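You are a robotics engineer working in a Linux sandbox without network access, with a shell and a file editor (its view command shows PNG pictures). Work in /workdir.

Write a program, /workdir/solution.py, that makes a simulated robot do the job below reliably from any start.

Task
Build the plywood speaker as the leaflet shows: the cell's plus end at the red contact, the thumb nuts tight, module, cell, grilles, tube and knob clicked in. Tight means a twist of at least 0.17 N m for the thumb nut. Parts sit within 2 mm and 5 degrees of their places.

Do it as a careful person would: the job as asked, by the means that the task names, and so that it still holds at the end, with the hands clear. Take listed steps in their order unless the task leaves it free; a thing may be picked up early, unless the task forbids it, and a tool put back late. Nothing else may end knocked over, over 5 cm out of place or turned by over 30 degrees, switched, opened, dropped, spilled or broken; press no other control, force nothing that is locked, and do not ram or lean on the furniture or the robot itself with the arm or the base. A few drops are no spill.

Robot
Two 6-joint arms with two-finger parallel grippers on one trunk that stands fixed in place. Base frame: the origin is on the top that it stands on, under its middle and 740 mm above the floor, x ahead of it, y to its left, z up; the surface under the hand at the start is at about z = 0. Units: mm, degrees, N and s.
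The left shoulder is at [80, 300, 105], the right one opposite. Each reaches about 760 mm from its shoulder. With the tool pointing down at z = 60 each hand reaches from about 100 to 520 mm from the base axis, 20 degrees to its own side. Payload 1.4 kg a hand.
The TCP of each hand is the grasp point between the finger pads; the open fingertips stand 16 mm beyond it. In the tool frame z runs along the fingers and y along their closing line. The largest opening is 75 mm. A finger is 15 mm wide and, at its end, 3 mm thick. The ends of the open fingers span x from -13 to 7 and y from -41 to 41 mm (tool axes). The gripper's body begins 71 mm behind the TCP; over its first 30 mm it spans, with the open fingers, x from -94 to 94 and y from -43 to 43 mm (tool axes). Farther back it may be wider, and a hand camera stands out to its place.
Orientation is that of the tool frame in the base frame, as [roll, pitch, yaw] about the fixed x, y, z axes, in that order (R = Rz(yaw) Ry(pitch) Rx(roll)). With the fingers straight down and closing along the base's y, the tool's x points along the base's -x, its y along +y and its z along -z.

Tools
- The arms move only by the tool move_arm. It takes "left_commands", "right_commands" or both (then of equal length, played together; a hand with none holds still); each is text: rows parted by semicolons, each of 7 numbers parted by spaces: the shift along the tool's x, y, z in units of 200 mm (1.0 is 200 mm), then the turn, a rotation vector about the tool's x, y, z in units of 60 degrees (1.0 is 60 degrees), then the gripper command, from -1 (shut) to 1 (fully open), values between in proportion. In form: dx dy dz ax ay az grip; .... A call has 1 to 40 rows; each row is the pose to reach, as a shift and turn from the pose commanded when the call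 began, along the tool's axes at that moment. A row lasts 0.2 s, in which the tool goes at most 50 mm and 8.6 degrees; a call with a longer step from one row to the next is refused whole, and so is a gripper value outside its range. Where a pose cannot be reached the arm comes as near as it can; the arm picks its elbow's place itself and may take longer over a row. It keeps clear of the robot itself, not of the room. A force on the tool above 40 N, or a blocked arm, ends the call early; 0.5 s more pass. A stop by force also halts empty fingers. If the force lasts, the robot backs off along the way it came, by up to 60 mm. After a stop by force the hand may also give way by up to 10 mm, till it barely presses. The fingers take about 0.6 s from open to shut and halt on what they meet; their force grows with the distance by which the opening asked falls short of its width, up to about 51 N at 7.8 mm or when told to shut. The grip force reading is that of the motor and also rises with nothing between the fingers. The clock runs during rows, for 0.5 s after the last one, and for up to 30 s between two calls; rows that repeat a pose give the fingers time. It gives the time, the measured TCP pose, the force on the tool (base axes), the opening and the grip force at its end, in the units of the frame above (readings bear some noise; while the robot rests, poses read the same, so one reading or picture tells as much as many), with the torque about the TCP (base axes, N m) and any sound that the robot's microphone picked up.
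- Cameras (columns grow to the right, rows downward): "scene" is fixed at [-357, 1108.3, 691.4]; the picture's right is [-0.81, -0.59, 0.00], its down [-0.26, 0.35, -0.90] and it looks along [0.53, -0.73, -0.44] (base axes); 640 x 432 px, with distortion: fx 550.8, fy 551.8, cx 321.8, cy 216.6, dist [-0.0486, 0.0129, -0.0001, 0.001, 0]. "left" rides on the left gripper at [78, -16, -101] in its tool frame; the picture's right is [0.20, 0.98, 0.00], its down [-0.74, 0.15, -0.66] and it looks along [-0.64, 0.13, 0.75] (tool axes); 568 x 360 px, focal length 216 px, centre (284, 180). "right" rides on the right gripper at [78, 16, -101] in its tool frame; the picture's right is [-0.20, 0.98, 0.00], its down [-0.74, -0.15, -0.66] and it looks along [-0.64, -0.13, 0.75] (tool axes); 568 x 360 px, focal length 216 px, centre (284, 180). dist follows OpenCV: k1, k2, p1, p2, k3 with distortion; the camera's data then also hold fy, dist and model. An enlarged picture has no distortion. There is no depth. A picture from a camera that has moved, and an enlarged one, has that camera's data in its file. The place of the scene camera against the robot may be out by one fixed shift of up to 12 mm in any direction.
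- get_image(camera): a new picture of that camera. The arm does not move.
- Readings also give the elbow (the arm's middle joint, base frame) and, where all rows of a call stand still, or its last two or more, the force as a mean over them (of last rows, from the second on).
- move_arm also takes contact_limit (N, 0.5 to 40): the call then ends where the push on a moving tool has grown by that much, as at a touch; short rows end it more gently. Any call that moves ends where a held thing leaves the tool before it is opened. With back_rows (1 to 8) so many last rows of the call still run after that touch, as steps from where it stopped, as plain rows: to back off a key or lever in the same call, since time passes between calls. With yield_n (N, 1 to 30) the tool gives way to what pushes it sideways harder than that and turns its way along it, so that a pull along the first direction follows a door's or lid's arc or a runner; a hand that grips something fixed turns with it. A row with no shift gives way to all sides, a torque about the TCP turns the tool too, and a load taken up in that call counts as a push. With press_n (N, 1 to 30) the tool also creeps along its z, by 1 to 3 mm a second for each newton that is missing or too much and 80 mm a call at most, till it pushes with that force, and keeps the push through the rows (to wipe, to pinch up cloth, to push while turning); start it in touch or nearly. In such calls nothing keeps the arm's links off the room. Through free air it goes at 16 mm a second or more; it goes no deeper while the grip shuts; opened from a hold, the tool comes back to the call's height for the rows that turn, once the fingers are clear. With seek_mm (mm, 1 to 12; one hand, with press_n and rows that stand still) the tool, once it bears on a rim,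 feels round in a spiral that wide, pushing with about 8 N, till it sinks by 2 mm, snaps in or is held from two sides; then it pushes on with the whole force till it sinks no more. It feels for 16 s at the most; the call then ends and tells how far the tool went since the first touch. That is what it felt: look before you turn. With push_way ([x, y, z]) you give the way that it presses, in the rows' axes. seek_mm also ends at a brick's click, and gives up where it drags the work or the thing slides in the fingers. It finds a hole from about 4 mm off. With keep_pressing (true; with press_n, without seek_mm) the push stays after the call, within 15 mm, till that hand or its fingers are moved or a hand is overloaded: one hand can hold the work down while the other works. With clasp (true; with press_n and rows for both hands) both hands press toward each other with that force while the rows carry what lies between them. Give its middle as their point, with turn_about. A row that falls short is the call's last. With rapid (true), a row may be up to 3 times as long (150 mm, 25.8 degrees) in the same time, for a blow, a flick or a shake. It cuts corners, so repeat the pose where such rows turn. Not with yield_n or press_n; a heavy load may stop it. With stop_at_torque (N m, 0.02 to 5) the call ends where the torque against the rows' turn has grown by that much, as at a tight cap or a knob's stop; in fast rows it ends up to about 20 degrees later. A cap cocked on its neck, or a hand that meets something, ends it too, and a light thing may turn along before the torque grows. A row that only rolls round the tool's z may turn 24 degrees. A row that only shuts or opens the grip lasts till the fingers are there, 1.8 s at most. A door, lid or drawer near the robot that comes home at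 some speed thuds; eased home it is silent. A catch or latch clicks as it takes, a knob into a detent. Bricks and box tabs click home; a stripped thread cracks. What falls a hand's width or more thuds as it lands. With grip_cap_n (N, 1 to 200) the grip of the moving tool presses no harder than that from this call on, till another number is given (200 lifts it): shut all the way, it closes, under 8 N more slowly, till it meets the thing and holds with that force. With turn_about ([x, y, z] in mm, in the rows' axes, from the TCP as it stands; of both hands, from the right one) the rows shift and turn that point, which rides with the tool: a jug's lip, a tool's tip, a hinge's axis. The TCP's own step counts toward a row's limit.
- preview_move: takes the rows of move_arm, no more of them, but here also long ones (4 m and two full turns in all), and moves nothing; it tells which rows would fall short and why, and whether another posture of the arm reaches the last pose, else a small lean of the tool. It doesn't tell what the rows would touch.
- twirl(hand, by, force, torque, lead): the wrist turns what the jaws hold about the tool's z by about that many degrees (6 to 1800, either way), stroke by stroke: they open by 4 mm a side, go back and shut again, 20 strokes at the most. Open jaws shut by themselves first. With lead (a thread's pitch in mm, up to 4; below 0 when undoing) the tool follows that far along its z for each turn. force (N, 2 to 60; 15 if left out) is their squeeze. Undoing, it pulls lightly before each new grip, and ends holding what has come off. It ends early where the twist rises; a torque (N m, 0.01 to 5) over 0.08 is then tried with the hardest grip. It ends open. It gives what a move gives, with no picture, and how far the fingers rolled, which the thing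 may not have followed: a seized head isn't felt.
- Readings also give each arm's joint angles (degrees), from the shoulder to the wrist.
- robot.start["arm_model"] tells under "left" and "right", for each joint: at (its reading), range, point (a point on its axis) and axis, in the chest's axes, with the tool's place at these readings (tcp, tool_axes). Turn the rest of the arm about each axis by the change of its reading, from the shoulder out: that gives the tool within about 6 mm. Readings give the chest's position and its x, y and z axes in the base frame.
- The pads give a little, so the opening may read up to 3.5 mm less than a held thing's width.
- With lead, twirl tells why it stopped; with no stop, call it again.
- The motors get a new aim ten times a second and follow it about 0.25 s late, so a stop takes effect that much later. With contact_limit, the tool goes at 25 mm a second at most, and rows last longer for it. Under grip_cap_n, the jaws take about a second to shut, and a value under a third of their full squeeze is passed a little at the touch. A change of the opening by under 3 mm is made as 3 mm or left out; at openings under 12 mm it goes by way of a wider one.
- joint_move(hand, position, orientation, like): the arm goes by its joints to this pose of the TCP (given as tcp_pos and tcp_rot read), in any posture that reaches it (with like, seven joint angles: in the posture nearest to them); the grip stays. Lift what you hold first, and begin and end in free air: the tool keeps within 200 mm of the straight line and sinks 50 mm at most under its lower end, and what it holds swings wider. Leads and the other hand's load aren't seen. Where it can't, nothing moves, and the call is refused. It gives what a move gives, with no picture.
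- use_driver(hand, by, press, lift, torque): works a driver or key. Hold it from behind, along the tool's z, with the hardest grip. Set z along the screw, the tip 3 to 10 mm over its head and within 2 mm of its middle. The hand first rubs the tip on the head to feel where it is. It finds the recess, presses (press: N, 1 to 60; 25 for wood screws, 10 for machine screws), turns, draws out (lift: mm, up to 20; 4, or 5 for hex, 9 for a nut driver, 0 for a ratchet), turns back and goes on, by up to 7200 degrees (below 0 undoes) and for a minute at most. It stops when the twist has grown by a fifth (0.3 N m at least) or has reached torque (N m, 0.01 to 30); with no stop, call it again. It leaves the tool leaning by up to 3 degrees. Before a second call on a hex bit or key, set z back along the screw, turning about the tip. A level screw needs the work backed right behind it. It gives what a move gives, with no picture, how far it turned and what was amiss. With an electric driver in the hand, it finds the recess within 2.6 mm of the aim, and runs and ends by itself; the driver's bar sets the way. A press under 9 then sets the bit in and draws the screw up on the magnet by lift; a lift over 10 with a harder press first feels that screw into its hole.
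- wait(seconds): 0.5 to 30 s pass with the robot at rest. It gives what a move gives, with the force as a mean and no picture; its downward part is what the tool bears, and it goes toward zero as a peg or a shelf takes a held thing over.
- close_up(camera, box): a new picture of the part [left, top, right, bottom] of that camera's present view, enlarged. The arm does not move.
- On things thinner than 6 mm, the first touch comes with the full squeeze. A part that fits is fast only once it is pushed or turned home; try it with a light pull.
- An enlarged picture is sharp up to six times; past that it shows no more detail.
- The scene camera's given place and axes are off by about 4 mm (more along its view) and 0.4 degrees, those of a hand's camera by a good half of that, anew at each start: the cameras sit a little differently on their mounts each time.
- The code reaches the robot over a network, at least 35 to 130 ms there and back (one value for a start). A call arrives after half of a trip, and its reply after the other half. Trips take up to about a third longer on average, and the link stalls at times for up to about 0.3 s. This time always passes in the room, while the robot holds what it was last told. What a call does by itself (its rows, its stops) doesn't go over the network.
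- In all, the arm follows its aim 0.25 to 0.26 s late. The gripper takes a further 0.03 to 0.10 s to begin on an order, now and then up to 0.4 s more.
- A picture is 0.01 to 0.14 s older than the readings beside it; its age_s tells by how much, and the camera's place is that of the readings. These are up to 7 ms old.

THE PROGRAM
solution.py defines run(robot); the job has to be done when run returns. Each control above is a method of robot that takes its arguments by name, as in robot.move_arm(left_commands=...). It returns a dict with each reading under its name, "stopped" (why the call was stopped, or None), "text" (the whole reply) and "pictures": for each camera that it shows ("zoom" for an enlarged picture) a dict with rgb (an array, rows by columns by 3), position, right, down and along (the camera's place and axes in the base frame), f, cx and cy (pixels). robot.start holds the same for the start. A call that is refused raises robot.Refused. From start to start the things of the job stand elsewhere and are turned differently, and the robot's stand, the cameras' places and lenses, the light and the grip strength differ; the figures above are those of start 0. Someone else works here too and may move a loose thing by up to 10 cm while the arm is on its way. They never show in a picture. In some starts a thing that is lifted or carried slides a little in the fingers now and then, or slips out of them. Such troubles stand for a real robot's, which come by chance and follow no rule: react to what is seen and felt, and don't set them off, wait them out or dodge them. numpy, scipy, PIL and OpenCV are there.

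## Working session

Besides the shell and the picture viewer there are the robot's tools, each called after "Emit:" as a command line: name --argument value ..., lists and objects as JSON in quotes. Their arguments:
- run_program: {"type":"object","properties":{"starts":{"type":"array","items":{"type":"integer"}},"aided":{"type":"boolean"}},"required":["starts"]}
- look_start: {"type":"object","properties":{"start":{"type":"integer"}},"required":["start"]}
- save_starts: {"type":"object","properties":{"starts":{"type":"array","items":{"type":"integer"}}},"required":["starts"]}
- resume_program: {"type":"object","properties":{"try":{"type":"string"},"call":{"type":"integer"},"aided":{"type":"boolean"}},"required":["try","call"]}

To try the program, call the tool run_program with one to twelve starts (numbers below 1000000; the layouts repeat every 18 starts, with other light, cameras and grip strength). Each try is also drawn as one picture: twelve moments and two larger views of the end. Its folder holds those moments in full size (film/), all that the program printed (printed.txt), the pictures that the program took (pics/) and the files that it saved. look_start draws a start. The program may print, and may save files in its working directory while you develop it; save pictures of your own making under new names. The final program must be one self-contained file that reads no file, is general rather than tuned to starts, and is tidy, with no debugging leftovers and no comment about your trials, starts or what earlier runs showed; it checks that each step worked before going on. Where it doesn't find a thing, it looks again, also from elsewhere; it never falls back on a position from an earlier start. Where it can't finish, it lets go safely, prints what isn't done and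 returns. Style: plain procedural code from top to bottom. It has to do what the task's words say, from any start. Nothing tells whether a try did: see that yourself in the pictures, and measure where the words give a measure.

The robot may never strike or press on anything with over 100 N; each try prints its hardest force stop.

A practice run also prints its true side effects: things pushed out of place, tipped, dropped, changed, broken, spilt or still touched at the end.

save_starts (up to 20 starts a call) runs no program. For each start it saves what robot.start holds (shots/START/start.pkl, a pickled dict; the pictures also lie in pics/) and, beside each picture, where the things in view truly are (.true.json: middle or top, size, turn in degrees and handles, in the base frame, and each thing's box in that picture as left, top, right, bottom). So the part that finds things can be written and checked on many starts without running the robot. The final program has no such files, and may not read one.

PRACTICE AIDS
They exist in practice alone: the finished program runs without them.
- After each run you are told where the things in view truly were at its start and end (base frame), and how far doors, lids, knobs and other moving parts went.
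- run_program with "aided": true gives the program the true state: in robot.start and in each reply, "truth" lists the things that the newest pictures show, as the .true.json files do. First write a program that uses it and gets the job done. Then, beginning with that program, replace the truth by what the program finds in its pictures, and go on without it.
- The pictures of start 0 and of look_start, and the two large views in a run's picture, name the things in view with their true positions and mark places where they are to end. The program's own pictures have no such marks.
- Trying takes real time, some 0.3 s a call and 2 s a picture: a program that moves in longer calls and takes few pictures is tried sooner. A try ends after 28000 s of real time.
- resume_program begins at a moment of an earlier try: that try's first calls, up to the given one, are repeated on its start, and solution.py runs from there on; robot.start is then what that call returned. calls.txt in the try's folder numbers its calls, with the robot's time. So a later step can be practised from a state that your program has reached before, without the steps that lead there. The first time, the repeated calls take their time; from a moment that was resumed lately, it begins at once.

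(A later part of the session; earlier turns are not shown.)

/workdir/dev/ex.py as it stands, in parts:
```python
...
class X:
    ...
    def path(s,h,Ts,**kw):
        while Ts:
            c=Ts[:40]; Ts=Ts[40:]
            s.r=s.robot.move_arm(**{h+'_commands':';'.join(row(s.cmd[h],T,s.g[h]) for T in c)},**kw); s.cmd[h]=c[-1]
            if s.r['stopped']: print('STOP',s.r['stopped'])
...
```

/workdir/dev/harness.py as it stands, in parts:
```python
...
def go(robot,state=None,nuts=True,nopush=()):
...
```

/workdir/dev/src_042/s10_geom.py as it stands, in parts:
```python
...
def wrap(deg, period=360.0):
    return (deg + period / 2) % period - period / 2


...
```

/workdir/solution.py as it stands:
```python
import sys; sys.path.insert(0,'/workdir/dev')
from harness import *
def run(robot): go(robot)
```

```bash
cd /workdir && cat > dev/build.py <<'EOF'
# concatenates src/s*.py into solution.py
import glob
text = "\n\n".join(open(f).read().strip("\n") + "\n" for f in sorted(glob.glob('/workdir/src/s*.py')))
open('/workdir/solution.py', 'w').write(text)
compile(text, 'solution.py', 'exec')
print(len(text.split("\n")), 'lines', len(text), 'bytes')
EOF
cat > dev/wrap.sh <<'EOF'
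#!/bin/bash
# usage: wrap.sh 'ARGS for go(robot, ...)' ['extra python before']
printf "import sys; sys.path.insert(0,'/workdir/dev')\nfrom harness import *\n%s\ndef run(robot): go(robot%s)\n" "$2" "$1" > /workdir/solution.py
EOF
chmod +x dev/wrap.sh; cat src/s70_plan.py src/s45_colours.py
```

```text
# ---------------------------------------------------------------- choosing grips

def grips(points, lead, width, turns=(0,), tilts=(0, -15, 15, -30, 30), frame=np.eye(3), cost=0):
    """Tool poses in a thing's frame that have one of the points lead mm beyond the TCP."""
    return [SimpleNamespace(pose=pose(frame, point) @ tool((0, 0, 0), turn, tilt) @ shift(z=-lead), width=width,
                            cost=cost + abs(tilt) / 20 + norm(np.subtract(point, points[0])) / 10 * (len(points) > 2))
            for point in points for turn in turns for tilt in tilts]


STEEP = [side * tilt for tilt in (46, 56, 66, 90, 120, 135, 150, 178) for side in (-1, 1)]
SWAY = {"driver": (11, 22), "grille": (11, 22), "knob": (11, 22), "nut": (8, 16), "tube": (7, 14)}
GRIPS = {
    "cabinet": grips([(0, -49, -7), (0, 49, -7)], 9, 6, (0, 180), (0, -15, 15)),
    "cell": grips([(0, 0, 0), (0, 0, -20), (0, 0, 20)], 11, 18, (0, 180), (0, -8, 8, -16, 16, -30, 30), ry(-90))
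    + grips([(0, 0, 0), (0, 0, -20), (0, 0, 20)], 13.2, 18, (0, 180), (0, -10, 10), ry(-90), cost=8)
    + grips([(0, 0, 0)], 12, 65, (90, 270), (0,), ry(-90)),
    "module": grips([(-1.5, 0, 8.5)], 12.5, 12.8, (0,), (0, 15)) + grips([(1, 0, 8.5)], 12.5, 12.8, (180,), (0, -13, 15)),
    "partition": grips([(0, 0, -8)], 10, 4, (90,)),
    "panel": grips([(0, -19.6, -2.5)], 13, 64.8, (0, 180), (0, -12, 12))
    + grips([(0, -19.6, -2.5)], 14.5, 64.8, (0, 180), (1,)),
    "nut": grips([(0, 0, -5)], 10, 21.6) + grips([(0, 0, -5)], 12, 21.6, tilts=STEEP),
    "driver": grips([(0, 0, -3)], 13.8, 52, tilts=(0,)) + grips([(0, 0, -3)], 9, 52, tilts=np.r_[-95:-19:15, 20:96:15])
    + grips([(0, 0, -28)], 11, 32, tilts=STEEP[6:]),
    "grille": grips([(0, 0, -5)], 12.5, 59, tilts=(0,)) + grips([(0, 0, -5)], 13.8, 59, tilts=(-18, 18)),
    "tube": grips([(0, 0, -3.5)], 15, 30, tilts=(0,)) + grips([(0, 0, -3.5)], 15.5, 30, tilts=(-15, 15))
    + grips([(0, 0, -3.5)], 12, 30, tilts=STEEP),
    "knob": grips([(0, 0, -7)], 11, 22) + grips([(0, 0, -7)], 12, 22, tilts=STEEP),
}


def alike(kind):
    """The turns about its own z that leave a thing as it was."""
    period = KINDS[kind][1] or (5 if kind == "cell" else 10)
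    return np.array([pose(rz(a)) for a in range(0, 360, period)])


def best_pose(arm, solids, poses, gap, lift, shunned=()):
    """The cost and the best of these tool poses, each to be reached from lift mm above it."""
    q, above = joints_for(arm, poses), joints_for(arm, shift(z=lift) @ poses)
    margin = np.minimum(room(q), room(above))
    lean = np.degrees(np.arccos(np.clip(-poses[:, 2, 2], -1, 1)))
    costs = lean / 8 + np.maximum(16 - margin, 0) / 3 + np.abs(q[:, 5]) / 100
    costs += sum(6 * (norm(q - failed, axis=1) < 25) for failed in shunned)
    costs[(margin < 2.5) | (lean > 50)] = np.inf
    order, points, best = np.argsort(costs), hand_points(gap), (np.inf, None)
    line_of_sight = np.linspace([6, 0, 2], arm.mount[:3, 3], 14)
    for batch in np.array_split(order, len(order) // 6 + 1):
        if costs[batch[0]] >= best[0]:
            break
        totals = costs[batch] + np.maximum(6 - clearances(solids, shift(z=6) @ poses[batch], points, 8), 0)
        totals[clearances(solids, poses[batch], points, 8) < -0.5] = np.inf
        totals += np.clip(6 - clearances(solids, poses[batch], line_of_sight, 8, 0), 0, 7)
        own = np.array([min(own_gap(arm.hand, joints[k], points) for joints in (q, above)) for k in batch])
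        totals += np.where(own < 1, np.inf, np.maximum(15 - own, 0) ** 2 / 12)
        if totals.min() < best[0]:
            best = (totals.min(), poses[batch[totals.argmin()]])
    return best


def ways_to_grip(w, thing, places, lift, keys=None):
    """For each hand and grip that suit the thing at one of these poses: the cost and the tool's pose."""
    solids, ways = obstacles(w, [thing]), {}
    poses = (np.array(places)[:, None] @ alike(thing.kind)).reshape(-1, 4, 4)
    for hand, k in keys or itertools.product(SIDE, range(len(GRIPS[thing.kind]))):
        grip = GRIPS[thing.kind][k]
        cost, T = best_pose(w.arms[hand], solids, poses @ grip.pose, grip.width + 4, lift, thing.shunned)
        if cost < np.inf:
            ways[hand, k] = (cost + grip.cost, T)
    return ways


def way_to_put(w, thing, places, lift):
    """The cost, and the pose to give the thing in the hand, for putting it at one of these poses."""
    arm = w.arms[thing.frame]
    poses = (np.array(places)[:, None] @ alike(thing.kind)).reshape(-1, 4, 4) @ inv(thing.pose)
    cost, T = best_pose(arm, obstacles(w), poses, arm.gap + 7, lift, thing.shunned)
    return cost, None if T is None else T @ thing.pose


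def free_gap(solids, kind, T):
    """How far a thing at pose T stays from all that stands higher than the mat."""
    shape = SHAPES[kind]
    points = np.vstack([shape["points"][::2]] + shape["corners"])
    placed = apply(T, points)
    lowest = placed[:, 2].min()
    points = np.vstack([placed, np.c_[placed[:, :2], np.full(len(placed), lowest + 3)]]) - T[:3, 3]
    tall = [solid for solid in solids if solid[1][2] > lowest + 3]
    return clearances(tall, shift(*T[:3, 3])[None], points, 30, 0)[0]


def resting_places(w, thing, near, rest):
    """Free spots on the mat where the thing may be set down between two grips, the nearest first."""
    board, solids = w.marks["board"].pose, obstacles(w, [thing])
    tilt, height = rest
    if thing.kind == "cabinet":
        spots, yaws, least = np.mgrid[-150:-89:20, -80:81:40], range(0, 360, 15), 8
    else:
        spots, yaws, least = np.mgrid[-120:121:30, -315:316:35], range(0, 360, 45) if tilt or KINDS[thing.kind][1] else (0,), 16
    spots = sorted(spots.reshape(2, -1).T, key=lambda spot: norm(apply(board, [*spot, 0])[:2] - near[:2]))
    for x, y in spots:
        for yaw in yaws:
            T = board @ pose(tipped(thing.kind, yaw, tilt), (x, y, height))
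            if free_gap(solids, thing.kind, T) > least:
                yield T


def swayed(kind, T):
    """Poses near T from which the thing settles to T when it is let go."""
    corners, tilts = np.vstack(SHAPES[kind]["corners"]), SWAY.get(kind, ())
    poses = [pose(rz(a) @ ry(tilt) @ rz(-a) @ T[:3, :3], T[:3, 3]) for a in range(0, 360, 30) for tilt in tilts]
    return [T] + [shift(z=apply(T, corners)[:, 2].min() - apply(U, corners)[:, 2].min()) @ U for U in poses]


def plan_move(w, thing, goals, lift):
    """The hand, grip and tool pose for taking a thing, and the poses of a stop on its way if it needs one."""
    here, rests = pose_of(w, thing), mat_rests(thing.kind)
    takes = ways_to_grip(w, thing, [here], 12)
    puts = ways_to_grip(w, thing, goals, lift)
    if not takes:
        raise Gone(thing)
    if not puts:
        raise Trouble(f"no grip reaches the {thing.kind}'s place")
    plans = [(takes[key][0] + puts[key][0], key, None) for key in takes if key in puts]
    if min([plan[0] for plan in plans], default=np.inf) > 14:
        for stop in itertools.islice(resting_places(w, thing, (here[:3, 3] + goals[0][:3, 3]) / 2, rests[0]), 150):
            second = min([way[0] + puts[key][0] for key, way in ways_to_grip(w, thing, [stop], 12, puts).items()], default=0)
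            if second:
                stops = swayed(thing.kind, stop)
                plans += [(takes[key][0] + way[0] + second + 10, key, stops)
                          for key, way in ways_to_grip(w, thing, stops, 12, takes).items()]
            if len({id(plan[2]) for plan in plans}) > 12:
                break
    slope = angle_between(here[:3, 2], [0, 0, 1])
    for rest in sorted(rest for rest in rests if rest[0] < slope + 15) if not plans else ():
        for stop in itertools.islice(resting_places(w, thing, np.array([280, np.clip(here[1, 3], -200, 200)]), rest), 32):
            ways = ways_to_grip(w, thing, swayed(thing.kind, stop), 12, takes)
            onward = ways_to_grip(w, thing, [stop], 12) if ways else {}
            rest_of_way = min([way[0] + 20 * GRIPS[thing.kind][key[1]].cost for key, way in onward.items()], default=999)
            plans += [(takes[key][0] + way[0] + rest_of_way, key, swayed(thing.kind, stop)) for key, way in ways.items()]
        if plans:
            break
    if not plans:
        raise Trouble(f"no way to take the {thing.kind} to its place")
    cost, key, stops = min(plans, key=lambda plan: plan[0])
    return SimpleNamespace(hand=key[0], grip=GRIPS[thing.kind][key[1]], tool=takes[key][1], stops=stops, cost=cost)
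# ---------------------------------------------------------------- the parts' colours and ways of lying

def paint(kind, colour, points, normals=(0, 0, 1)):
    points = np.array(points, float)
    SHAPES[kind]["patches"].append((colour, points, np.broadcast_to(normals, points.shape)))


def paint_ring(kind, colour, z, radius, count, slope=90):
    """A ring of colour whose faces look up by slope."""
    ways = np.array([rz(a)[:, 0] for a in np.arange(count) * 360 / count])
    normals = ways * math.cos(math.radians(slope)) + [0, 0, math.sin(math.radians(slope))]
    paint(kind, colour, ways * radius + [0, 0, z], normals)


def frame_points(half_x, half_y, z, step):
    along_x = [(x, side * half_y, z) for x in np.linspace(-half_x, half_x, int(2 * half_x / step) + 1) for side in (-1, 1)]
    return along_x + [(side * half_x, y, z) for y in np.linspace(-half_y, half_y, int(2 * half_y / step) + 1) for side in (-1, 1)]


def paint_parts():
    paint("board", "mat", frame_points(146, 346, 0, 30))
    paint("board", "not mat", frame_points(174, 374, -11, 30))
    paint("cabinet", "wood", frame_points(131, 48, 0, 16) + [(x, y, -20) for x in (-100, -70, 70, 100) for y in (-20, 20)])
    for z, facing in ((0, -1), (-60, 1)):
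        beside = np.array(frame_points(147, 64, z, 24))
        paint("cabinet", "not wood", beside, np.trunc(beside / [147, 64, 99]) * facing + [0, 0, 0.25])
    paint("speaker", "teal", frame_points(112, 46, 5, 16))
    paint("panel", "teal", frame_points(130, 47, 0, 18) + [(x, y, 0) for x in (-50, -25, 25, 50) for y in (-25, 0, 25)])
    paint("panel", "not teal", frame_points(145, 62, 0, 28) + [(x, y, 0) for x in (-90, -78, 78, 90) for y in (-6, 6)])
    for side in (-1, 1):
        paint("partition", "wood", [(2 * side, y, z) for y in (-41, -20, 0, 20, 41) for z in (-5, -19, -33)], (side, 0, 0))
    paint("partition", "wood", [(0, y, 0) for y in (-42, -20, 0, 20, 42)])
    paint("module", "green", [(4.6 * a, 4.6 * b, 12) for a, b in CORNERS] * 3)
    paint("module", "blue", [(-21, -4, 0), (-13, -13, 0), (-12, -2, 0), (0, -13, 0), (12, -13, 0), (12, -6, 0),
                             (22, -14, 0), (-22, -14, 0), (22, 13, 0), (0, 14, 0), (-6, 13, 0), (6, 13, 0)])
    paint("module", "dark", [(-16.2 + 3 * a, 9.3 + 3 * b, 8) for a, b in CORNERS])
    for z in (-29, -19, -9, 1, 10):
        paint_ring("cell", "purple", z, 8, 8, 0)
    for z in (18, 23, 28):
        paint_ring("cell", "not purple", z, 8, 8, 0)
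    paint_ring("nut", "gold", 0, 7.5, 10)
    paint_ring("nut", "gold", -5, 10, 10, 0)
    paint_ring("nut", "gold", -10, 8.5, 10, -90)
    paint_ring("driver", "dark", 0, 23.5, 12)
    paint_ring("driver", "gold", -2, 12.5, 12)
    paint_ring("driver", "dark", -3, 25.5, 12, 0)
    paint_ring("driver", "dark", -12, 19, 12, -20)
    paint_ring("driver", "dark", -6, 23.5, 12, -90)
    paint_ring("driver", "dark", -18, 17, 12, -20)
    paint_ring("driver", "not dark", -34, 8, 5, -90)
    paint_ring("grille", "dark", 0, 27.5, 16)
    paint_ring("grille", "not dark", -10, 38, 16)
    paint_ring("grille", "dark", 0, 2, 3)
    paint_ring("grille", "dark", -5, 29, 16, 0)
    paint_ring("grille", "dark", -10, 28, 16, -90)
    paint_ring("tube", "red", 0, 12.5, 12)
    paint_ring("tube", "red", -3.5, 14.5, 10, 0)
    paint_ring("tube", "red", -16, 11, 10, 0)
    paint_ring("knob", "steel", 0, 6.5, 8)
    paint_ring("knob", "steel", 0, 2, 3)


paint_parts()

# For each kind: how many there are, the turn about its z after which it looks the same (0: any), and the
# ways in which it rests, as a tilt about its y axis and the height of its origin over the ground. A thing
# that leans on the board's edge has the table as its ground.
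LEANING = 19
KINDS = {
    "board": (1, 360, [(0, 11)]),
    "panel": (1, 360, [(0, 15)]),
    "cabinet": (1, 360, [(0, 60)]),
    "module": (1, 360, [(0, 10)]),
    "cell": (1, 0, [(90, 10)]),
    "tube": (1, 0, [(0, 30)]),
    "nut": (4, 0, [(0, 15)]),
    "partition": (2, 180, [(0, 45.7)]),
    "driver": (2, 0, [(0, 34), (69, 26)]),
    "grille": (2, 0, [(0, 10), (LEANING, 18.5)]),
    "knob": (1, 0, [(0, 16.5)]),
}
FALLEN = {"module": [(0, 2), (16, 4.7)], "tube": [(81, 16), (180, 0)], "nut": [(90, 10.8), (180, 0)], "partition": [(90, 2)],
          "driver": [(180, 0)], "grille": [(180, 0)], "knob": [(90, 11), (180, 0)], "panel": [(0, 5)]}
ROUND = [kind for kind in KINDS if KINDS[kind][1] == 0]


def rests_of(kind):
    return KINDS[kind][2] + FALLEN.get(kind, [])


def mat_rests(kind):
    """The ways in which a thing can be set down on the mat, without its holder."""
    return FALLEN[kind] if kind in ("module", "panel") else [rest for rest in rests_of(kind) if rest[0] != LEANING]


def tipped(kind, yaw, tilt):
    """The turn of a thing that rests at this tilt; the module tips over its long edge."""
    return rz(yaw) @ ry(tilt) @ rz(90 * (kind == "module"))


def white_balance(pic):
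    """Channel gains that put neutral half way between the bluish mat and the beige table."""
    logs = np.log(cv2.GaussianBlur(pic["rgb"].astype(np.float32), (0, 0), 2)[:200].reshape(-1, 3) + 4)
    tints = logs - logs.mean(1, keepdims=True)
    plain = (np.abs(tints).max(1) < 0.2) & (logs.mean(1) > np.percentile(logs.mean(1), 45))
    tints = tints[plain][np.argsort(tints[plain, 2] - tints[plain, 0])]
    share = len(tints) // 5
    return np.exp(-(np.median(tints[:share], axis=0) + np.median(tints[-share:], axis=0)) / 2)


def colour_map(pic, colour):
    """How well each pixel matches the colour, from 0 to 1."""
    if colour.startswith("not "):
        return 1 - colour_map(pic, colour[4:])
    if "colours" not in pic:
        raw = cv2.GaussianBlur(pic["rgb"].astype(np.float32), (0, 0), 1.2)
        rgb = raw * pic["balance"].astype(np.float32) + 3
        hue, strength, value = cv2.split(cv2.cvtColor(rgb, cv2.COLOR_RGB2HSV))
        light = rgb.mean(2)
        level = np.percentile(light, 80)
        plain = (strength < 0.3) & (light > 0.5 * level)
        coolness = np.log(rgb[..., 2] / rgb[..., 0])

        def around(values, angle):
            size = (int(angle * pic["f"]),) * 2
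            return cv2.blur(values * plain, size) / (cv2.blur(plain.astype(np.float32), size) + 1e-3)

        def ramp(x, start, end):
            return np.clip((x - start) / (end - start), 0, 1)

        def hues(low, high, least):
            return ramp(np.abs(wrap(hue - (low + high) / 2)), (high - low) / 2 + 8, (high - low) / 2) * ramp(strength, least - 0.1, least)

        bright = ramp(light / (around(light, 0.214) + 1.0), 1.08, 1.2)
        warm = ramp(around(coolness, 0.4) - coolness, 0.045, 0.08) * ramp(light / level, 0.35, 0.5)
        glare = np.maximum(bright, ramp(raw.max(2), 235, 250))
        maps = {
            "teal": hues(162, 195, 0.35), "wood": hues(20, 42, 0.33), "red": hues(-12, 10, 0.5),
            "purple": hues(255, 295, 0.3), "green": hues(100, 165, 0.25),
            "gold": np.maximum(hues(35, 62, 0.58), glare * np.maximum(hues(44, 66, 0.22), 0.7 * ramp(raw.max(2), 235, 250))),
            "blue": np.maximum(0.5 * (hues(205, 245, 0.35) + hues(205, 245, 0.16)), 0.8 * glare),
            "dark": ramp(value / level, 0.6, 0.45) * ramp(strength, 0.5, 0.4),
            "steel": np.maximum(bright, warm) * ramp(strength, 0.3, 0.2), "plain": plain,
            "mat": ramp(coolness, -0.03, 0.03) * ramp(strength, 0.35, 0.25),
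        }
        pic["colours"] = {name: (match * np.float32(255)).astype(np.uint8) for name, match in maps.items()}
    return pic["colours"][colour] / np.float32(255)
```

```bash
cd /workdir && cat src/s50_move.py src/s78_search.py
```

```text
# ---------------------------------------------------------------- room for the hand

PULSE_GAIN = np.array([0.42, 0.6, 0.65, 0.48, 0.38, 0.52])
PULSE_SCATTER = np.array([0.06, 0.1, 0.12, 0.11, 0.05, 0.1])


def surroundings_shape():
    """The table, the arms' feet and the camera pole."""
    s = new_shape()
    add_box(s, (-400, 1000), (-1000, 1000), (-200, 0), edges=False)
    add_round(s, 0, 55, 500, 45)
    for hand in SIDE:
        add_round(s, 0, 40, 140, 40, *shoulder(hand)[:2])
    return s


def beside_board_shape():
    """Space kept free round the board, for the leaflet that leans behind it and for what lies at its ends."""
    s = new_shape()
    add_solid(s, [(x, y, z) for x, z in ((192, -11), (360, 250), (400, -11)) for y in (-230, 200)])
    heap = np.array([(10, 366), (-55, 366), (-150, 410), (-215, 480), (-215, 660), (75, 660), (75, 440)])
    add_solid(s, [(*(size * (point - [-50, 540]) + [-50, 540]), z) for point in heap for size, z in ((1, -11), (1, 25), (0.7, 100))])
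    add_box(s, (-120, 185), (-660, -378), (-11, 28), edges=False)
    return s


def unseen_shape():
    s = new_shape()
    add_box(s, (100, 700), (-700, 700), (0, 100), edges=False)
    return s


SURROUNDINGS, BESIDE_BOARD, UNSEEN = surroundings_shape(), beside_board_shape(), unseen_shape()


def obstacles(w, without=()):
    """The convex solids that stand about, as bounds and planes in the base frame."""
    placed = [(SURROUNDINGS, np.eye(4))]
    placed += [(BESIDE_BOARD, w.marks["board"].pose)] if w.surveyed else [(UNSEEN, np.eye(4))]
    placed += [(SHAPES[thing.kind], pose_of(w, thing)) for thing in w.things
               if thing.frame not in SIDE and not any(thing is other for other in without)]
    solids = []
    for shape, T in placed:
        for planes, corners in zip(shape["solids"], shape["corners"]):
            corners = apply(T, corners)
            solids.append((corners.min(0), corners.max(0), planes @ inv(T)))
    return solids


def hand_points(gap):
    """Points all over the gripper and its camera, in the tool's frame."""
    points = []
    for z in (16, 13, 10, 6, 2, -3, -8, -14, -20, -27, -35, -44):
        back = np.interp(-z, [-16, 6, 27, 45], [-4.5, -22.9, -49, -66])
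        thick = np.interp(-z, [-16, 11.1, 44], [2.9, 7.7, 20.8])
        for part in np.linspace(0, 1, int((7 - back) / 7) + 2):
            outside = thick + part * (min(thick, 5) - thick)
            points += [(7 + part * (back - 7), side * (gap / 2 + y), z) for side in (-1, 1) for y in (0, outside)]
    points += [(x, y, -52) for x in np.linspace(-98, 14, 9) for y in np.linspace(-62, 62, 9)]
    points += [(x, y, z) for x in (-92, 14) for y in (-62, 0, 62) for z in (-75, -100)]
    points += [(x, y, z) for x in (-76, -12) for y in (-25, 25) for z in (-130, -170, -200)]
    points += [(x, y, z) for x in (45, 80, 106) for y in (-30, 0, 30) for z in (-94, -125)]
    return np.array(points, float)


def clearances(solids, poses, points, cap=25.0, doubt=0.04):
    """For each tool pose, how far the points stay from the solids, less an allowance for their lever."""
    placed = (points @ poses[:, :3, :3].transpose(0, 2, 1) + poses[:, None, :3, 3]).reshape(-1, 3)
    gaps = np.full(len(placed), cap + 10.0)
    low, high = placed.min(0) - cap, placed.max(0) + cap
    for first, last, planes in solids:
        if (first < high).all() and (last > low).all():
            near = np.flatnonzero(placed[:, 2] < last[2] + cap)
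            near = near[((placed[near, :2] > first[:2] - cap) & (placed[near, :2] < last[:2] + cap)).all(1)]
            gaps[near] = np.minimum(gaps[near], (placed[near] @ planes[:, :3].T + planes[:, 3]).max(1, initial=-99))
    allowance = doubt * np.maximum(norm(points, axis=1) - 25, 0)
    return np.minimum((gaps.reshape(len(poses), -1) - allowance).min(1), cap)


def own_gap(hand, q, points):
    """How far the hand stays from the arm's own foot, shoulder and upper arm, and from the other arm when parked."""
    T = shift(*-shoulder(hand)[:2]) @ forward(hand, q)
    body, camera = apply(T, points[points[:, 0] < 40]), apply(T, [92, -16 * SIDE[hand], -110])
    swing = rz(-SIDE[hand] * q[0])
    upper, to_camera = swing @ ry(q[1])[:, 2], camera - swing @ [20, 0, 105]
    across = np.vstack([body, camera]) * [1, -SIDE[hand], 1]
    return min((np.abs(body) - [37, 95, 73]).max(1).min(),
               np.maximum(np.hypot(body[:, 0], body[:, 1]) - 60, body[:, 2] - 130).min(),
               max(math.hypot(*camera[:2]) - 69, camera[2] - 144),
               norm(to_camera - upper * np.clip(to_camera @ upper, 0, UPPER_ARM)) - 49,
               np.maximum(555 - across[:, 1], across[:, 0] - 320).min())


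def carried_points(arm):
    points = hand_points(arm.gap)
    if arm.held is None:
        return points
    shape = SHAPES[arm.held.kind]
    return np.vstack([points, apply(arm.held.pose, np.vstack([shape["points"][::3]] + shape["corners"]))])


# ---------------------------------------------------------------- moving

def send(w, hand, aims, **options):
    """Play joint aims as rows of move_arm. Returns the reason of a stop, or None."""
    arm, steps, stride = w.arms[hand], [], 3 if options.get("rapid") else 1
    for before, aim in zip([arm.aim] + aims, aims):
        move = to_vector(inv(forward(hand, before)) @ forward(hand, aim))
        n = int(max(norm(move[:3]) / 46, norm(move[3:]) / 8.2) / stride) + 1
        steps += [np.clip(before + (aim - before) * (k + 1) / n, LOWEST + 0.3, HIGHEST - 0.3) for k in range(n)]
    while steps:
        rows, start, turn = [], inv(forward(hand, arm.aim)), np.zeros(3)
        while steps and len(rows) < 40 and norm(turn) < 240:
            arm.aim = steps.pop(0)
            move = to_vector(start @ forward(hand, arm.aim))
            turn = move[3:] * (1 - 360 / norm(move[3:])) if norm(move[3:] - turn) > 180 else move[3:]
            rows.append(np.r_[move[:3] / 200, turn / 60, arm.grip])
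        text = "; ".join(" ".join(f"{value:.6f}" for value in row) for row in rows)
        reading = take_reading(w, call(w, "move_arm", **{hand + "_commands": text}, **options))
        if reading["stopped"] or "out of reach" in reading["text"]:
            arm.aim, arm.sure = arm.q, False
            return reading["stopped"] or "the arm cannot get there"
    return None


def at_rest(arm, q):
    """The aim at which the joints have no urge to leave q."""
    return q + (arm.drag[0] - arm.drag[1]) / 2


def resync(w, hand):
    """After a stop the commanded pose is not known: command it anew, in free air."""
    arm = w.arms[hand]
    arm.aim = np.clip(at_rest(arm, arm.q), LOWEST + 0.3, HIGHEST - 0.3)
    T = forward(hand, arm.aim)
    angles = Rotation.from_matrix(T[:3, :3]).as_euler("xyz", degrees=True)
    take_reading(w, call(w, "joint_move", hand=hand, position=T[:3, 3].tolist(), orientation=angles.tolist(),
                         like=np.insert(arm.q, 2, 0).tolist()))
    arm.sure = True


def eased(n):
    """So many shares of a way that starts and ends softly."""
    speeds = np.minimum(np.minimum(np.arange(n) + 0.6, n - 0.7 - np.arange(n)), 1.8)
    return np.cumsum(speeds) / speeds.sum()


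def follow(w, hand, path, extra=0.0, **options):
    """Go through these joint angles, one a row, leading each joint by its friction."""
    arm, aims, trend = w.arms[hand], [], np.zeros(6)
    first, play = arm.q, arm.play
    for step, q in zip(np.diff([first] + path, axis=0), path):
        trend = np.clip(trend + step / 0.3, -1, 1)
        aims.append(at_rest(arm, q) + trend * arm.drag.mean(0) + extra)
    stopped = send(w, hand, aims + [aims[-1], aims[-1], at_rest(arm, path[-1])], **options)
    if stopped:
        return stopped
    short = path[-1] - arm.q
    for step in np.diff([first + short] + path, axis=0):
        play = np.clip(play + step / BACKLASH, -1, 1)
    arm.play = play
    for j in np.flatnonzero((np.abs(path[-1] - path[max(len(path) - 5, 0)]) > 0.8) & arm.sure & (not options)):
        arm.drag[int(trend[j] < 0), j] += 0.3 * np.clip(short[j] * trend[j], -0.6, 0.6)
    return None


def glide(w, hand, way, pace=36.0):
    """Go softly to each of these joint angles in turn."""
    path, way = [], [np.clip(q, LOWEST + 1, HIGHEST - 1) for q in way]
    for a, b in zip([w.arms[hand].q] + way, way):
        length = norm(np.diff([forward(hand, a + (b - a) * part)[:3, 3] for part in (0, 0.5, 1)], axis=0), axis=1).sum()
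        turn = max(np.abs(b - a).max(), norm(to_vector(inv(forward(hand, a)) @ forward(hand, b))[3:]))
        path += [a + (b - a) * part for part in eased(int(max(length / pace, turn / 7)) + 3)]
    stopped = follow(w, hand, path)
    if stopped:
        raise Trouble(stopped)


def straight(w, hand, T, pace=25.0):
    """Move the tool along a straight line to its true pose T."""
    arm = w.arms[hand]
    goal = joints_for(arm, T)
    if room(goal) < 0.5:
        raise Trouble("out of reach")
    glide(w, hand, [goal], pace)


def raised(arm, q, height):
    """Joint angles with the tool so much higher: straight up while that can be, then by the shoulder.

    Close to the arm's own foot the way slants outward."""
    lifts, T, points = np.linspace(0, height, 12), forward(arm.hand, q), hand_points(arm.gap)
    outward = T[:2, 3] - shoulder(arm.hand)[:2]
    for slant in (0, 0.25, 0.5) if height > 17 and norm(outward) < 170 else (0,):
        ways = inverse(arm.hand, np.array([shift(*(outward / norm(outward) * slant * z), z) for z in lifts]) @ T)
        if own_gap(arm.hand, ways[-1], points) > 10:
            break
    k = int(np.cumprod(room(ways[1:]) > min(2, room(q))).sum())
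    reach = norm(forward(arm.hand, ways[k])[:2, 3] - shoulder(arm.hand)[:2]) - 20
    return ways[k] - [0, math.degrees((height - lifts[k]) / max(reach, 150)), 0, 0, 0, 0]


def rise(w, hand, height, pace=25.0):
    arm = w.arms[hand]
    glide(w, hand, [raised(arm, arm.q, height)], pace)
    if not arm.sure:
        resync(w, hand)


def travel(w, hand, goal):
    """Go to these joint angles, up and over whatever stands between."""
    arm, solids = w.arms[hand], obstacles(w)
    points = carried_points(arm)
    if not arm.sure:
        resync(w, hand)
    levels = [true_tool(arm, q)[2, 3] for q in (arm.q, goal)]
    choices = []
    for level in np.arange(min(levels), max(levels) + 150, 14):
        a, b = (raised(arm, q, level - z) if level > z + 3 else q for q, z in zip((arm.q, goal), levels))
        way = np.linspace(a, b, int(np.abs(b - a).max() / 2.5) + 3)
        gaps = clearances(solids, np.array([true_tool(arm, q) for q in way]), points)
        own = [own_gap(hand, q, points) for q in way]
        needed = min(16, 2 + 0.25 * norm(true_tool(arm, a)[:2, 3] - true_tool(arm, b)[:2, 3]) + 0.2 * abs(a[5] - b[5]))
        choices.append((min(gaps.min() - needed, 0) + 0.2 * min(min(own) - min(own[0], own[-1], 8), 0), a, b))
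        if choices[-1][0] == 0:
            break
    _, a, b = max(choices, key=lambda choice: choice[0])
    way = [q for q, skip in ((a, a is arm.q), (b, b is goal), (goal, False)) if not skip]
    glide(w, hand, way, 38 if arm.held is None else 30)


def settle(w, hand, T, tolerance, point=(0, 0, 10), levers=(0.6, 0.6, 0.5)):
    """Bring a point of the tool to where it is at pose T, by short pulses on the joints that do most good.

    The levers say how many mm of error a degree about each base axis is worth."""
    arm = w.arms[hand]
    J = jacobian(hand, arm.q)
    J[:3] += np.cross(np.radians(J[3:].T), T[:3, :3] @ point).T
    J *= np.array([1, 1, 0.6, *levers])[:, None] / tolerance
    misses = []
    for _ in range(12):
        miss = J @ (joints_for(arm, T) - arm.q)
        misses.append(norm(miss))
        if misses[-1] < 1 or len(misses) > 5 and min(misses[-5:]) > 0.9 * min(misses[:-5]) and misses[-1] < 1.3 * min(misses):
            break
        choices = []
        for used in itertools.product((False, True), repeat=6):
            want = np.linalg.solve((J * used).T @ (J * used) + 0.05 * np.eye(6), (J * used).T @ miss)
            choices.append((norm(miss - J @ want) ** 2 + 0.5 * norm(J * used * PULSE_SCATTER) ** 2, want))
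        want = min(choices[1:], key=lambda choice: choice[0])[1]
        way, before = np.sign(want), arm.q
        want = want - arm.errors[PLAY] * (way - arm.play) * np.abs(way)
        if np.abs(want).max() > 1.5:
            straight(w, hand, T)
            continue
        kick = 1.5 * way * np.where(way > 0, *arm.drag) + want / PULSE_GAIN
        stopped = send(w, hand, [np.where(way, before + kick, at_rest(arm, before)), at_rest(arm, before + want)])
        if stopped:
            raise Trouble(stopped)
        for j in np.flatnonzero(way):
            short = (want[j] - arm.q[j] + before[j]) * way[j] / PULSE_GAIN[j] / 1.5
            arm.drag[int(way[j] < 0), j] += 0.5 * np.clip(short, -0.4, 0.4)
        arm.drag = np.clip(arm.drag, DRAG - 0.7, DRAG + 0.9)
    return misses[-1] < 1


def open_to(w, hand, gap, **options):
    """Set the fingers' opening, the arm holding still."""
    arm = w.arms[hand]
    arm.grip = float(np.clip(gap / 37.5 - 1, -1, 1))
    return send(w, hand, [arm.aim] * 2, **options)
# ---------------------------------------------------------------- looking for what is missing

def view_towards(w, point, tried):
    """A view of a point from the handiest posture that is unlike those tried, or None."""
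    ways, solids = [], obstacles(w)
    for hand, arm in w.arms.items():
        ahead = shift(*-apply(arm.mount, [0, -95, 225]))
        poses = np.array([tool(point, yaw, tilt) @ ahead for yaw in range(0, 360, 20) for tilt in (-12, 0, 15, 30, 45)])
        ways.append((*best_pose(arm, solids, poses, 75, 0, [q for other, q in tried if other == hand]), hand))
    _, T, hand = min(ways, key=lambda way: way[0])
    if T is None:
        return None
    if w.arms[hand].held is None:
        w.arms[hand].grip = 1.0
    reach(w, hand, joints_for(w.arms[hand], T))
    tried.append((hand, w.arms[hand].q))
    look(w, hand)
    return take_view(w, hand)


def search_spots(w, near):
    """Points to look at: round the given one first, then all over the table."""
    board = w.marks["board"].pose
    wide = sorted(apply(board, [(x, y, 0) for x in (-150, 0, 150) for y in (-400, -200, 0, 200, 400)]),
                  key=lambda spot: norm(spot[:2] - near[:2]))
    return [np.r_[near[:2] + offset, 11] for offset in ((0, 0), (70, 0), (-70, 0), (0, 80), (0, -80))] + wide


def find_small(w, kind, near):
    """Look for a thing of this kind till one is found that is not yet known."""
    tried = []
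    for spot in search_spots(w, near):
        view = view_towards(w, spot, tried)
        sightings = find_in(w, view.pics[1:], kind, rests_of(kind)) if view else []
        sightings = [thing for thing in sightings if thing.merit > -0.2 and not overlaps(w, thing)][:4]
        if view and w.task and w.task.kind == kind and len(tried) < 3:
            sightings.append(new_thing(kind, "cabinet", shift(z=w.task.proud) @ w.task.seat))
        for thing in sightings:
            thing.home = near
            thing.merit = sight(w, view.hand, thing, 3)
            thing.merit *= sum(norm(middle_of(w, thing) - place) < 10 for place in w.mirages) < 3
        best = max(sightings, key=lambda thing: thing.merit, default=None)
        if best and best.merit > 0.5:
            w.things.append(best)
            return best
    raise Trouble(f"a {kind} is not to be found")


def find_large(w, name):
    """Look for the cabinet or the panel after it has been moved."""
    thing, tried, views = w.marks[name], [], []
    for spot in search_spots(w, thing.pose[:3, 3])[:8]:
        loosen(w, name, [3, 3, 1, 0.5, 0.5, 2])
        views += filter(None, [view_towards(w, spot, tried)])
        if views and name in look(w, views[-1].hand):
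            return
        if len(views) > 1:
            T = scan_large(w, [view.pics[0] for view in views], thing.kind)
            thing.pose = T if T[:3, 0] @ thing.pose[:3, 0] > 0 else T @ TURN_ROUND
            loosen(w, name, [12, 12, 8, 3, 3, 5], forget=True)
            if name in look(w, views[-1].hand):
                replay(w, views)
                if turned_round(w, [pic for view in views for pic in view.pics[1:]], name) > 20:
                    turn_round(w, name)
                return
    raise Trouble(f"the {name} is not to be found")


def find_again(w, thing):
    """Find a thing that has been moved, has fallen or was never where it seemed to be."""
    for name, mark in w.marks.items():
        if mark is thing:
            find_large(w, name)
            return
    w.things = [other for other in w.things if other is not thing]
    w.mirages.append(middle_of(w, thing))
    found = find_small(w, thing.kind, w.mirages[-1] if thing.home is None else thing.home)
    if norm(middle_of(w, found) - w.mirages[-1]) < 10:
        found.shunned = thing.shunned
```

```bash
cd /workdir && cat src/s35_filter.py && sed -n '/^def park/,/^def [a-z_]*view/p' src/s65_survey.py | head -60 && sed -n '/^def blockers/,/^def scan_/p' src/s60_see.py | head -120; grep -n "^def " src/s10_geom.py src/s20_arm.py src/s60_see.py src/s65_survey.py
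```

```text
# ---------------------------------------------------------------- learning the arms' errors from landmarks

SLOTS = {"left": slice(0, 41), "right": slice(41, 82), "board": slice(82, 88), "cabinet": slice(88, 94),
         "panel": slice(94, 100)}
FIT_FLOOR = np.diag(np.square([0.15, 0.15, 0.15, 0.06, 0.06, 0.06]))


def new_world(robot):
    """All that the program knows: the arms, the things found and one covariance for arms and landmarks."""
    w = SimpleNamespace(robot=robot, reading=robot.start, arms={}, things=[], marks={}, cov=np.eye(100),
                        surveyed=False, clicks=0, mirages=[], hunches=[], task=None)
    for hand in SIDE:
        T = read_pose(robot.start, hand)
        q = inverse(hand, T)
        w.arms[hand] = SimpleNamespace(hand=hand, q=q, aim=q, sure=False, play=np.zeros(6), grip=1.0, gap=75.0,
                                       held=None, bearing=False, balance=None, errors=ERROR_MEAN.copy(), drag=DRAG.copy(),
                                       mount=inv(T) @ picture_pose(robot.start["pictures"][hand]))
        w.cov[SLOTS[hand], SLOTS[hand]] = np.diag(ERROR_SIGMA ** 2)
    return w


def call(w, control, **arguments):
    """Use one of the robot's controls, and count the clicks that are heard, less the parts that pop out."""
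    try:
        reply = getattr(w.robot, control)(**arguments)
    except w.robot.Refused as refusal:
        for arm in w.arms.values():
            arm.aim, arm.sure = arm.q, False
        raise Trouble(f"{control} was refused: {refusal}") from refusal
    heard = reply["text"].partition("heard:")[2].partition("\n")[0]
    w.clicks += heard.count("snap") + heard.count("click") - heard.count("pop")
    return reply


def take_reading(w, reading):
    """Note the joints; the part of an arm's error that no model explains changes as the arm moves."""
    w.reading = reading
    for hand, arm in w.arms.items():
        q = inverse(hand, read_pose(reading, hand))
        kept = math.exp(-np.maximum(np.abs(q - arm.q) - 0.1, 0).sum() / 25)
        arm.play = np.clip(arm.play + (q - arm.q) / BACKLASH, -1, 1)
        arm.q, arm.gap = q, reading[hand + "_finger_gap"]
        stray = np.arange(100)[SLOTS[hand]][STRAY]
        arm.errors[STRAY] *= kept
        w.cov[stray] *= kept
        w.cov[:, stray] *= kept
        w.cov[stray, stray] += (1 - kept ** 2) * ERROR_SIGMA[STRAY] ** 2
    return reading


def loosen(w, name, sigmas, forget=False):
    """A landmark may have moved by so much; with forget, nothing else is known of it."""
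    if forget:
        w.cov[SLOTS[name]] = 0
        w.cov[:, SLOTS[name]] = 0
    w.cov[SLOTS[name], SLOTS[name]] += np.diag(np.square(sigmas))


def expected(w, arm, name):
    """The pose in the camera's frame of a landmark or of the fingers, and its derivatives by the unknowns."""
    def seen(errors):
        if name == "fingers":
            return inv(camera_mount(arm, errors))
        return inv(true_camera(arm, errors)) @ w.marks[name].pose

    guess, H = seen(arm.errors), np.zeros((6, 100))
    back = inv(guess)
    moved = np.array([back @ seen(arm.errors + 0.01 * e) for e in np.eye(41)])
    H[:3, SLOTS[arm.hand]] = moved[:, :3, 3].T * 100
    H[3:, SLOTS[arm.hand]] = Rotation.from_matrix(moved[:, :3, :3]).as_rotvec(degrees=True).T * 100
    if name != "fingers":
        H[:, SLOTS[name]] = np.eye(6)
    return guess, H


def fit_noise(found):
    return inv(found["info"] / 4 + 1e-6 * np.eye(6)) + FIT_FLOOR


def learn(w, arm, name, found):
    """One iterated Kalman step with a landmark's fit."""
    errors = {hand: other.errors for hand, other in w.arms.items()}
    poses = {key: thing.pose for key, thing in w.marks.items()}
    step = np.zeros(100)
    for _ in range(2):
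        guess, H = expected(w, arm, name)
        gain = w.cov @ H.T @ inv(H @ w.cov @ H.T + fit_noise(found))
        step = gain @ (to_vector(inv(guess) @ found["T"]) + H @ step)
        for hand, other in w.arms.items():
            other.errors = errors[hand] + step[SLOTS[hand]]
        for key, thing in w.marks.items():
            thing.pose = poses[key] @ from_vector(step[SLOTS[key]])
    rest = np.eye(100) - gain @ H
    w.cov = rest @ w.cov @ rest.T + gain @ fit_noise(found) @ gain.T
def park(w, hand):
    arm = w.arms[hand]
    goal = joints_for(arm, view_pose(hand, PARKED))
    if np.abs(goal - arm.q).max() > 5:
        travel(w, hand, goal)


def reach(w, hand, goal):
    """Travel with the other hand out of the way, unless that one is holding the work down."""
    if not w.arms[OTHER[hand]].bearing:
        park(w, OTHER[hand])
    travel(w, hand, goal)


def take_view(w, hand):
def blockers(w, pic, shape, T, thing=None):
    """The fingers and the other things that may hide a shape at pose T in the camera's frame."""
    to_camera, found = inv(pic["camera"]), [pic["fingers"]]
    middle, radius = bounds(shape)
    target = apply(T, middle)
    for other in w.things:
        U = to_camera @ pose_of(w, other)
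        centre, size = bounds(SHAPES[other.kind])
        centre = apply(U, centre)
        cone = sum(math.degrees(math.asin(min(1, r / norm(c)))) for r, c in ((radius, target), (size, centre)))
        if other is not thing and angle_between(centre, target) < cone:
            found.append((SHAPES[other.kind], U, -0.6 if other.kind in ("board", "speaker") else 0.3))
    return found


def colour_share(pic, shape, T, hiders):
    """How well the picture has the shape's colours where they should show."""
    eye, matches = inv(T)[:3, 3], []
    for colour, points, normals in shape["patches"]:
        uv = np.round(project(pic, apply(T, points))).astype(int)
        keep = (uv >= 0).all(1) & (uv < pic["rgb"].shape[1::-1]).all(1)
        keep &= ((eye - points) * normals).sum(1) > 0.25 * norm(eye - points, axis=1)
        keep &= ~hidden(shape["solids"], eye, points + 2.5 * normals, -0.5)
        for other, U, margin in hiders:
            keep &= ~hidden(other["solids"], inv(U)[:3, 3], apply(inv(U) @ T, points), margin)
        matches += list(colour_map(pic, colour)[uv[keep, 1], uv[keep, 0]])
    return float(np.mean(matches)) if matches else 0.5


def fit_thing(w, pic, thing, T, spread):
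    """Fit a thing near pose T of the base frame; the result also holds the pose found there.

    A small part looks a little larger or smaller with the light, so its size says little of its distance."""
    camera, shape, small = pic["camera"], SHAPES[thing.kind], thing.kind in SMALL_KINDS
    guess = inv(camera) @ T
    hiders = blockers(w, pic, shape, guess, thing)
    ray = np.r_[inv(guess)[:3, 3], 0, 0, 0] * 0.013 * small
    if thing.kind in ROUND:
        spread = spread * np.outer(*[[1, 1, 1, 1, 1, 0.01]] * 2)
    spread = spread + np.outer(ray, ray)
    found = fit(pic, shape, guess, spread, hiders, 5 if small else 1)
    off = to_vector(inv(guess) @ found["T"])
    found["pose"] = camera @ pose(found["T"][:3, :3], found["T"][:3, 3] * (1 + 0.013 * ray @ inv(spread) @ off))
    found["strain"] = math.sqrt(off @ inv(spread) @ off)
    found["colour"] = colour_share(pic, shape, found["T"], hiders)
    return found


def spread_for(T, sigmas):
    """A covariance in the frame of pose T from sigmas along and about the base axes."""
    R = np.kron(np.eye(2), T[:3, :3])
    return R.T @ np.diag(np.square(sigmas)) @ R


def calibrate_fingers(w, hand):
    """See where the open fingers stand in the hand's camera."""
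    arm = w.arms[hand]
    pic = take_picture(w, hand, (160, 90, 408, 247))
    guess, H = expected(w, arm, "fingers")
    found = fit(pic, fingers_shape(arm.gap), guess, H @ w.cov @ H.T + 4 * FIT_FLOOR)
    if found["share"] > 0.35:
        learn(w, arm, "fingers", found)


def track(w, pic, name):
    """Fit a landmark where it is expected and learn from that. None: too little of it is in view."""
    arm, thing = w.arms[pic["hand"]], w.marks[name]
    guess, H = expected(w, arm, name)
    shape, pic["camera"] = SHAPES[thing.kind], true_camera(arm)
    if len(visible_edges(pic, shape, guess, blockers(w, pic, shape, guess, thing))[0]) < 40:
        return None
    doubt = H @ w.cov @ H.T
    found = fit_thing(w, pic, thing, thing.pose, 2 * doubt + np.diag(np.square([0.7, 0.7, 0.7, 0.3, 0.3, 0.3])))
    off = to_vector(inv(guess) @ found["T"])
    surprise = off @ inv(doubt + fit_noise(found)) @ off
    good = found["share"] > (0.3 if name == "board" else 0.42) and found["count"] > 25 and surprise < 60
    if good:
        learn(w, arm, name, found)
        pic["camera"] = true_camera(arm)
    return good


def ground_height(w, xy, tilt=0):
    """The height of the mat or the table at these places, for a thing at this tilt; NaN where it cannot rest so."""
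    if "board" not in w.marks:
        return np.zeros(len(xy))
    board = w.marks["board"].pose
    beyond = (np.abs((xy - board[:2, 3]) @ board[:2, :2]) - [160, 360]).max(1)
    if tilt == LEANING:
        return np.where(np.abs(beyond - 5) < 25, 0.0, np.nan)
    return np.where(beyond < 0, board[2, 3], 0.0)


def covered(w, pic, kinds):
    """A mask of what the gripper and the known things of these kinds cover in the picture."""
    mask = np.zeros(pic["rgb"].shape[:2], np.uint8)
    placed = [pic["fingers"][:2]]
    placed += [(SHAPES[t.kind], inv(pic["camera"]) @ pose_of(w, t)) for t in w.things if t.kind in kinds]
    for shape, T in placed:
        for corners in shape["corners"]:
            seen = apply(T, corners)
            if seen[:, 2].max() > 20:
                outline = np.clip(project(pic, seen), -20000, 20000).astype(np.int32)
                cv2.fillConvexPoly(mask, cv2.convexHull(outline), 1)
    return cv2.dilate(mask, np.ones((5, 5), np.uint8))


def blot(pic, mask, points, radius):
    """Mark in the mask what lies within so many mm of these points of the base frame."""
    for point in apply(inv(pic["camera"]), points):
        cv2.circle(mask, project(pic, point).clip(-999, 1999).astype(int), int(radius * pic["f"] / max(point[2], 60)), 1, -1)


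def look_up(pic, image, seen):
    """The image's values at points of the camera's frame; -1 outside the picture."""
    uv = project(pic, seen).astype(np.float32)
    flat = np.round(uv).astype(np.int32)
    inside = (flat >= 0).all(-1) & (flat < image.shape[::-1]).all(-1)
    return np.where(inside, image[flat[..., 1] * inside, flat[..., 0] * inside], -1)

src/s10_geom.py:8:def rx(deg):
src/s10_geom.py:13:def ry(deg):
src/s10_geom.py:18:def rz(deg):
src/s10_geom.py:23:def pose(R=None, p=(0, 0, 0)):
src/s10_geom.py:31:def shift(x=0.0, y=0.0, z=0.0):
src/s10_geom.py:35:def apply(T, points):
src/s10_geom.py:39:def from_vector(v):
src/s10_geom.py:44:def to_vector(T):
src/s10_geom.py:48:def wrap(deg, period=360.0):
src/s10_geom.py:52:def heading(v):
src/s10_geom.py:56:def angle_between(a, b):
src/s10_geom.py:60:def turn_onto(a, b):
src/s10_geom.py:68:def tool(p, yaw=0.0, tilt=0.0, roll=0.0):
src/s20_arm.py:21:def shoulder(hand):
src/s20_arm.py:25:def forward(hand, q):
src/s20_arm.py:34:def inverse(hand, T):
src/s20_arm.py:51:def room(q):
src/s20_arm.py:56:def jacobian(hand, q):
src/s20_arm.py:63:def joint_errors(q, play, errors):
src/s20_arm.py:72:def foot_error(hand, errors):
src/s20_arm.py:77:def true_tool(arm, q=None, errors=None):
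src/s20_arm.py:84:def camera_mount(arm, errors=None):
src/s20_arm.py:88:def true_camera(arm, errors=None):
src/s20_arm.py:92:def joints_for(arm, T):
src/s20_arm.py:101:def read_pose(reading, hand):
src/s20_arm.py:106:def picture_pose(pic):
src/s60_see.py:3:def new_thing(kind, frame="base", T=np.eye(4)):
src/s60_see.py:7:def frame_pose(w, frame):
src/s60_see.py:13:def pose_of(w, thing):
src/s60_see.py:18:def set_pose(w, thing, T, frame):
src/s60_see.py:22:def take_picture(w, hand, box=None):
src/s60_see.py:33:def zoom_on(w, hand, points, margin=8.0, most=3.6):
src/s60_see.py:46:def bounds(shape):
src/s60_see.py:52:def blockers(w, pic, shape, T, thing=None):
src/s60_see.py:67:def colour_share(pic, shape, T, hiders):
src/s60_see.py:81:def fit_thing(w, pic, thing, T, spread):
src/s60_see.py:100:def spread_for(T, sigmas):
src/s60_see.py:106:def calibrate_fingers(w, hand):
src/s60_see.py:116:def track(w, pic, name):
src/s60_see.py:134:def ground_height(w, xy, tilt=0):
src/s60_see.py:145:def covered(w, pic, kinds):
src/s60_see.py:159:def blot(pic, mask, points, radius):
src/s60_see.py:165:def look_up(pic, image, seen):
src/s60_see.py:173:def colour_votes(pic, shape, maps, R, places):
src/s60_see.py:185:def masked_maps(pic, shape, unseen):
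src/s60_see.py:189:def ground_grid(w, area, step):
src/s60_see.py:194:def scan_large(w, pics, kind):
src/s60_see.py:212:def scan_small(w, pic, kind, rests):
src/s65_survey.py:13:def add_landmark(w, name, T):
src/s65_survey.py:20:def standing_marks(w):
src/s65_survey.py:24:def support(found):
src/s65_survey.py:29:def turned_round(w, pics, name):
src/s65_survey.py:42:def turn_round(w, name):
src/s65_survey.py:49:def merit_of(found):
src/s65_survey.py:53:def middle_of(w, thing):
src/s65_survey.py:57:def overlaps(w, thing):
src/s65_survey.py:64:def evidence_for(w, pics, thing):
src/s65_survey.py:76:def headings(kind, T):
src/s65_survey.py:83:def find_in(w, pics, kind, rests):
src/s65_survey.py:100:def adopt(w, sightings):
src/s65_survey.py:111:def replay(w, views):
src/s65_survey.py:128:def study_views(w, views):
src/s65_survey.py:142:def view_pose(hand, view):
src/s65_survey.py:147:def park(w, hand):
src/s65_survey.py:154:def reach(w, hand, goal):
src/s65_survey.py:161:def take_view(w, hand):
src/s65_survey.py:169:def survey(w):
```

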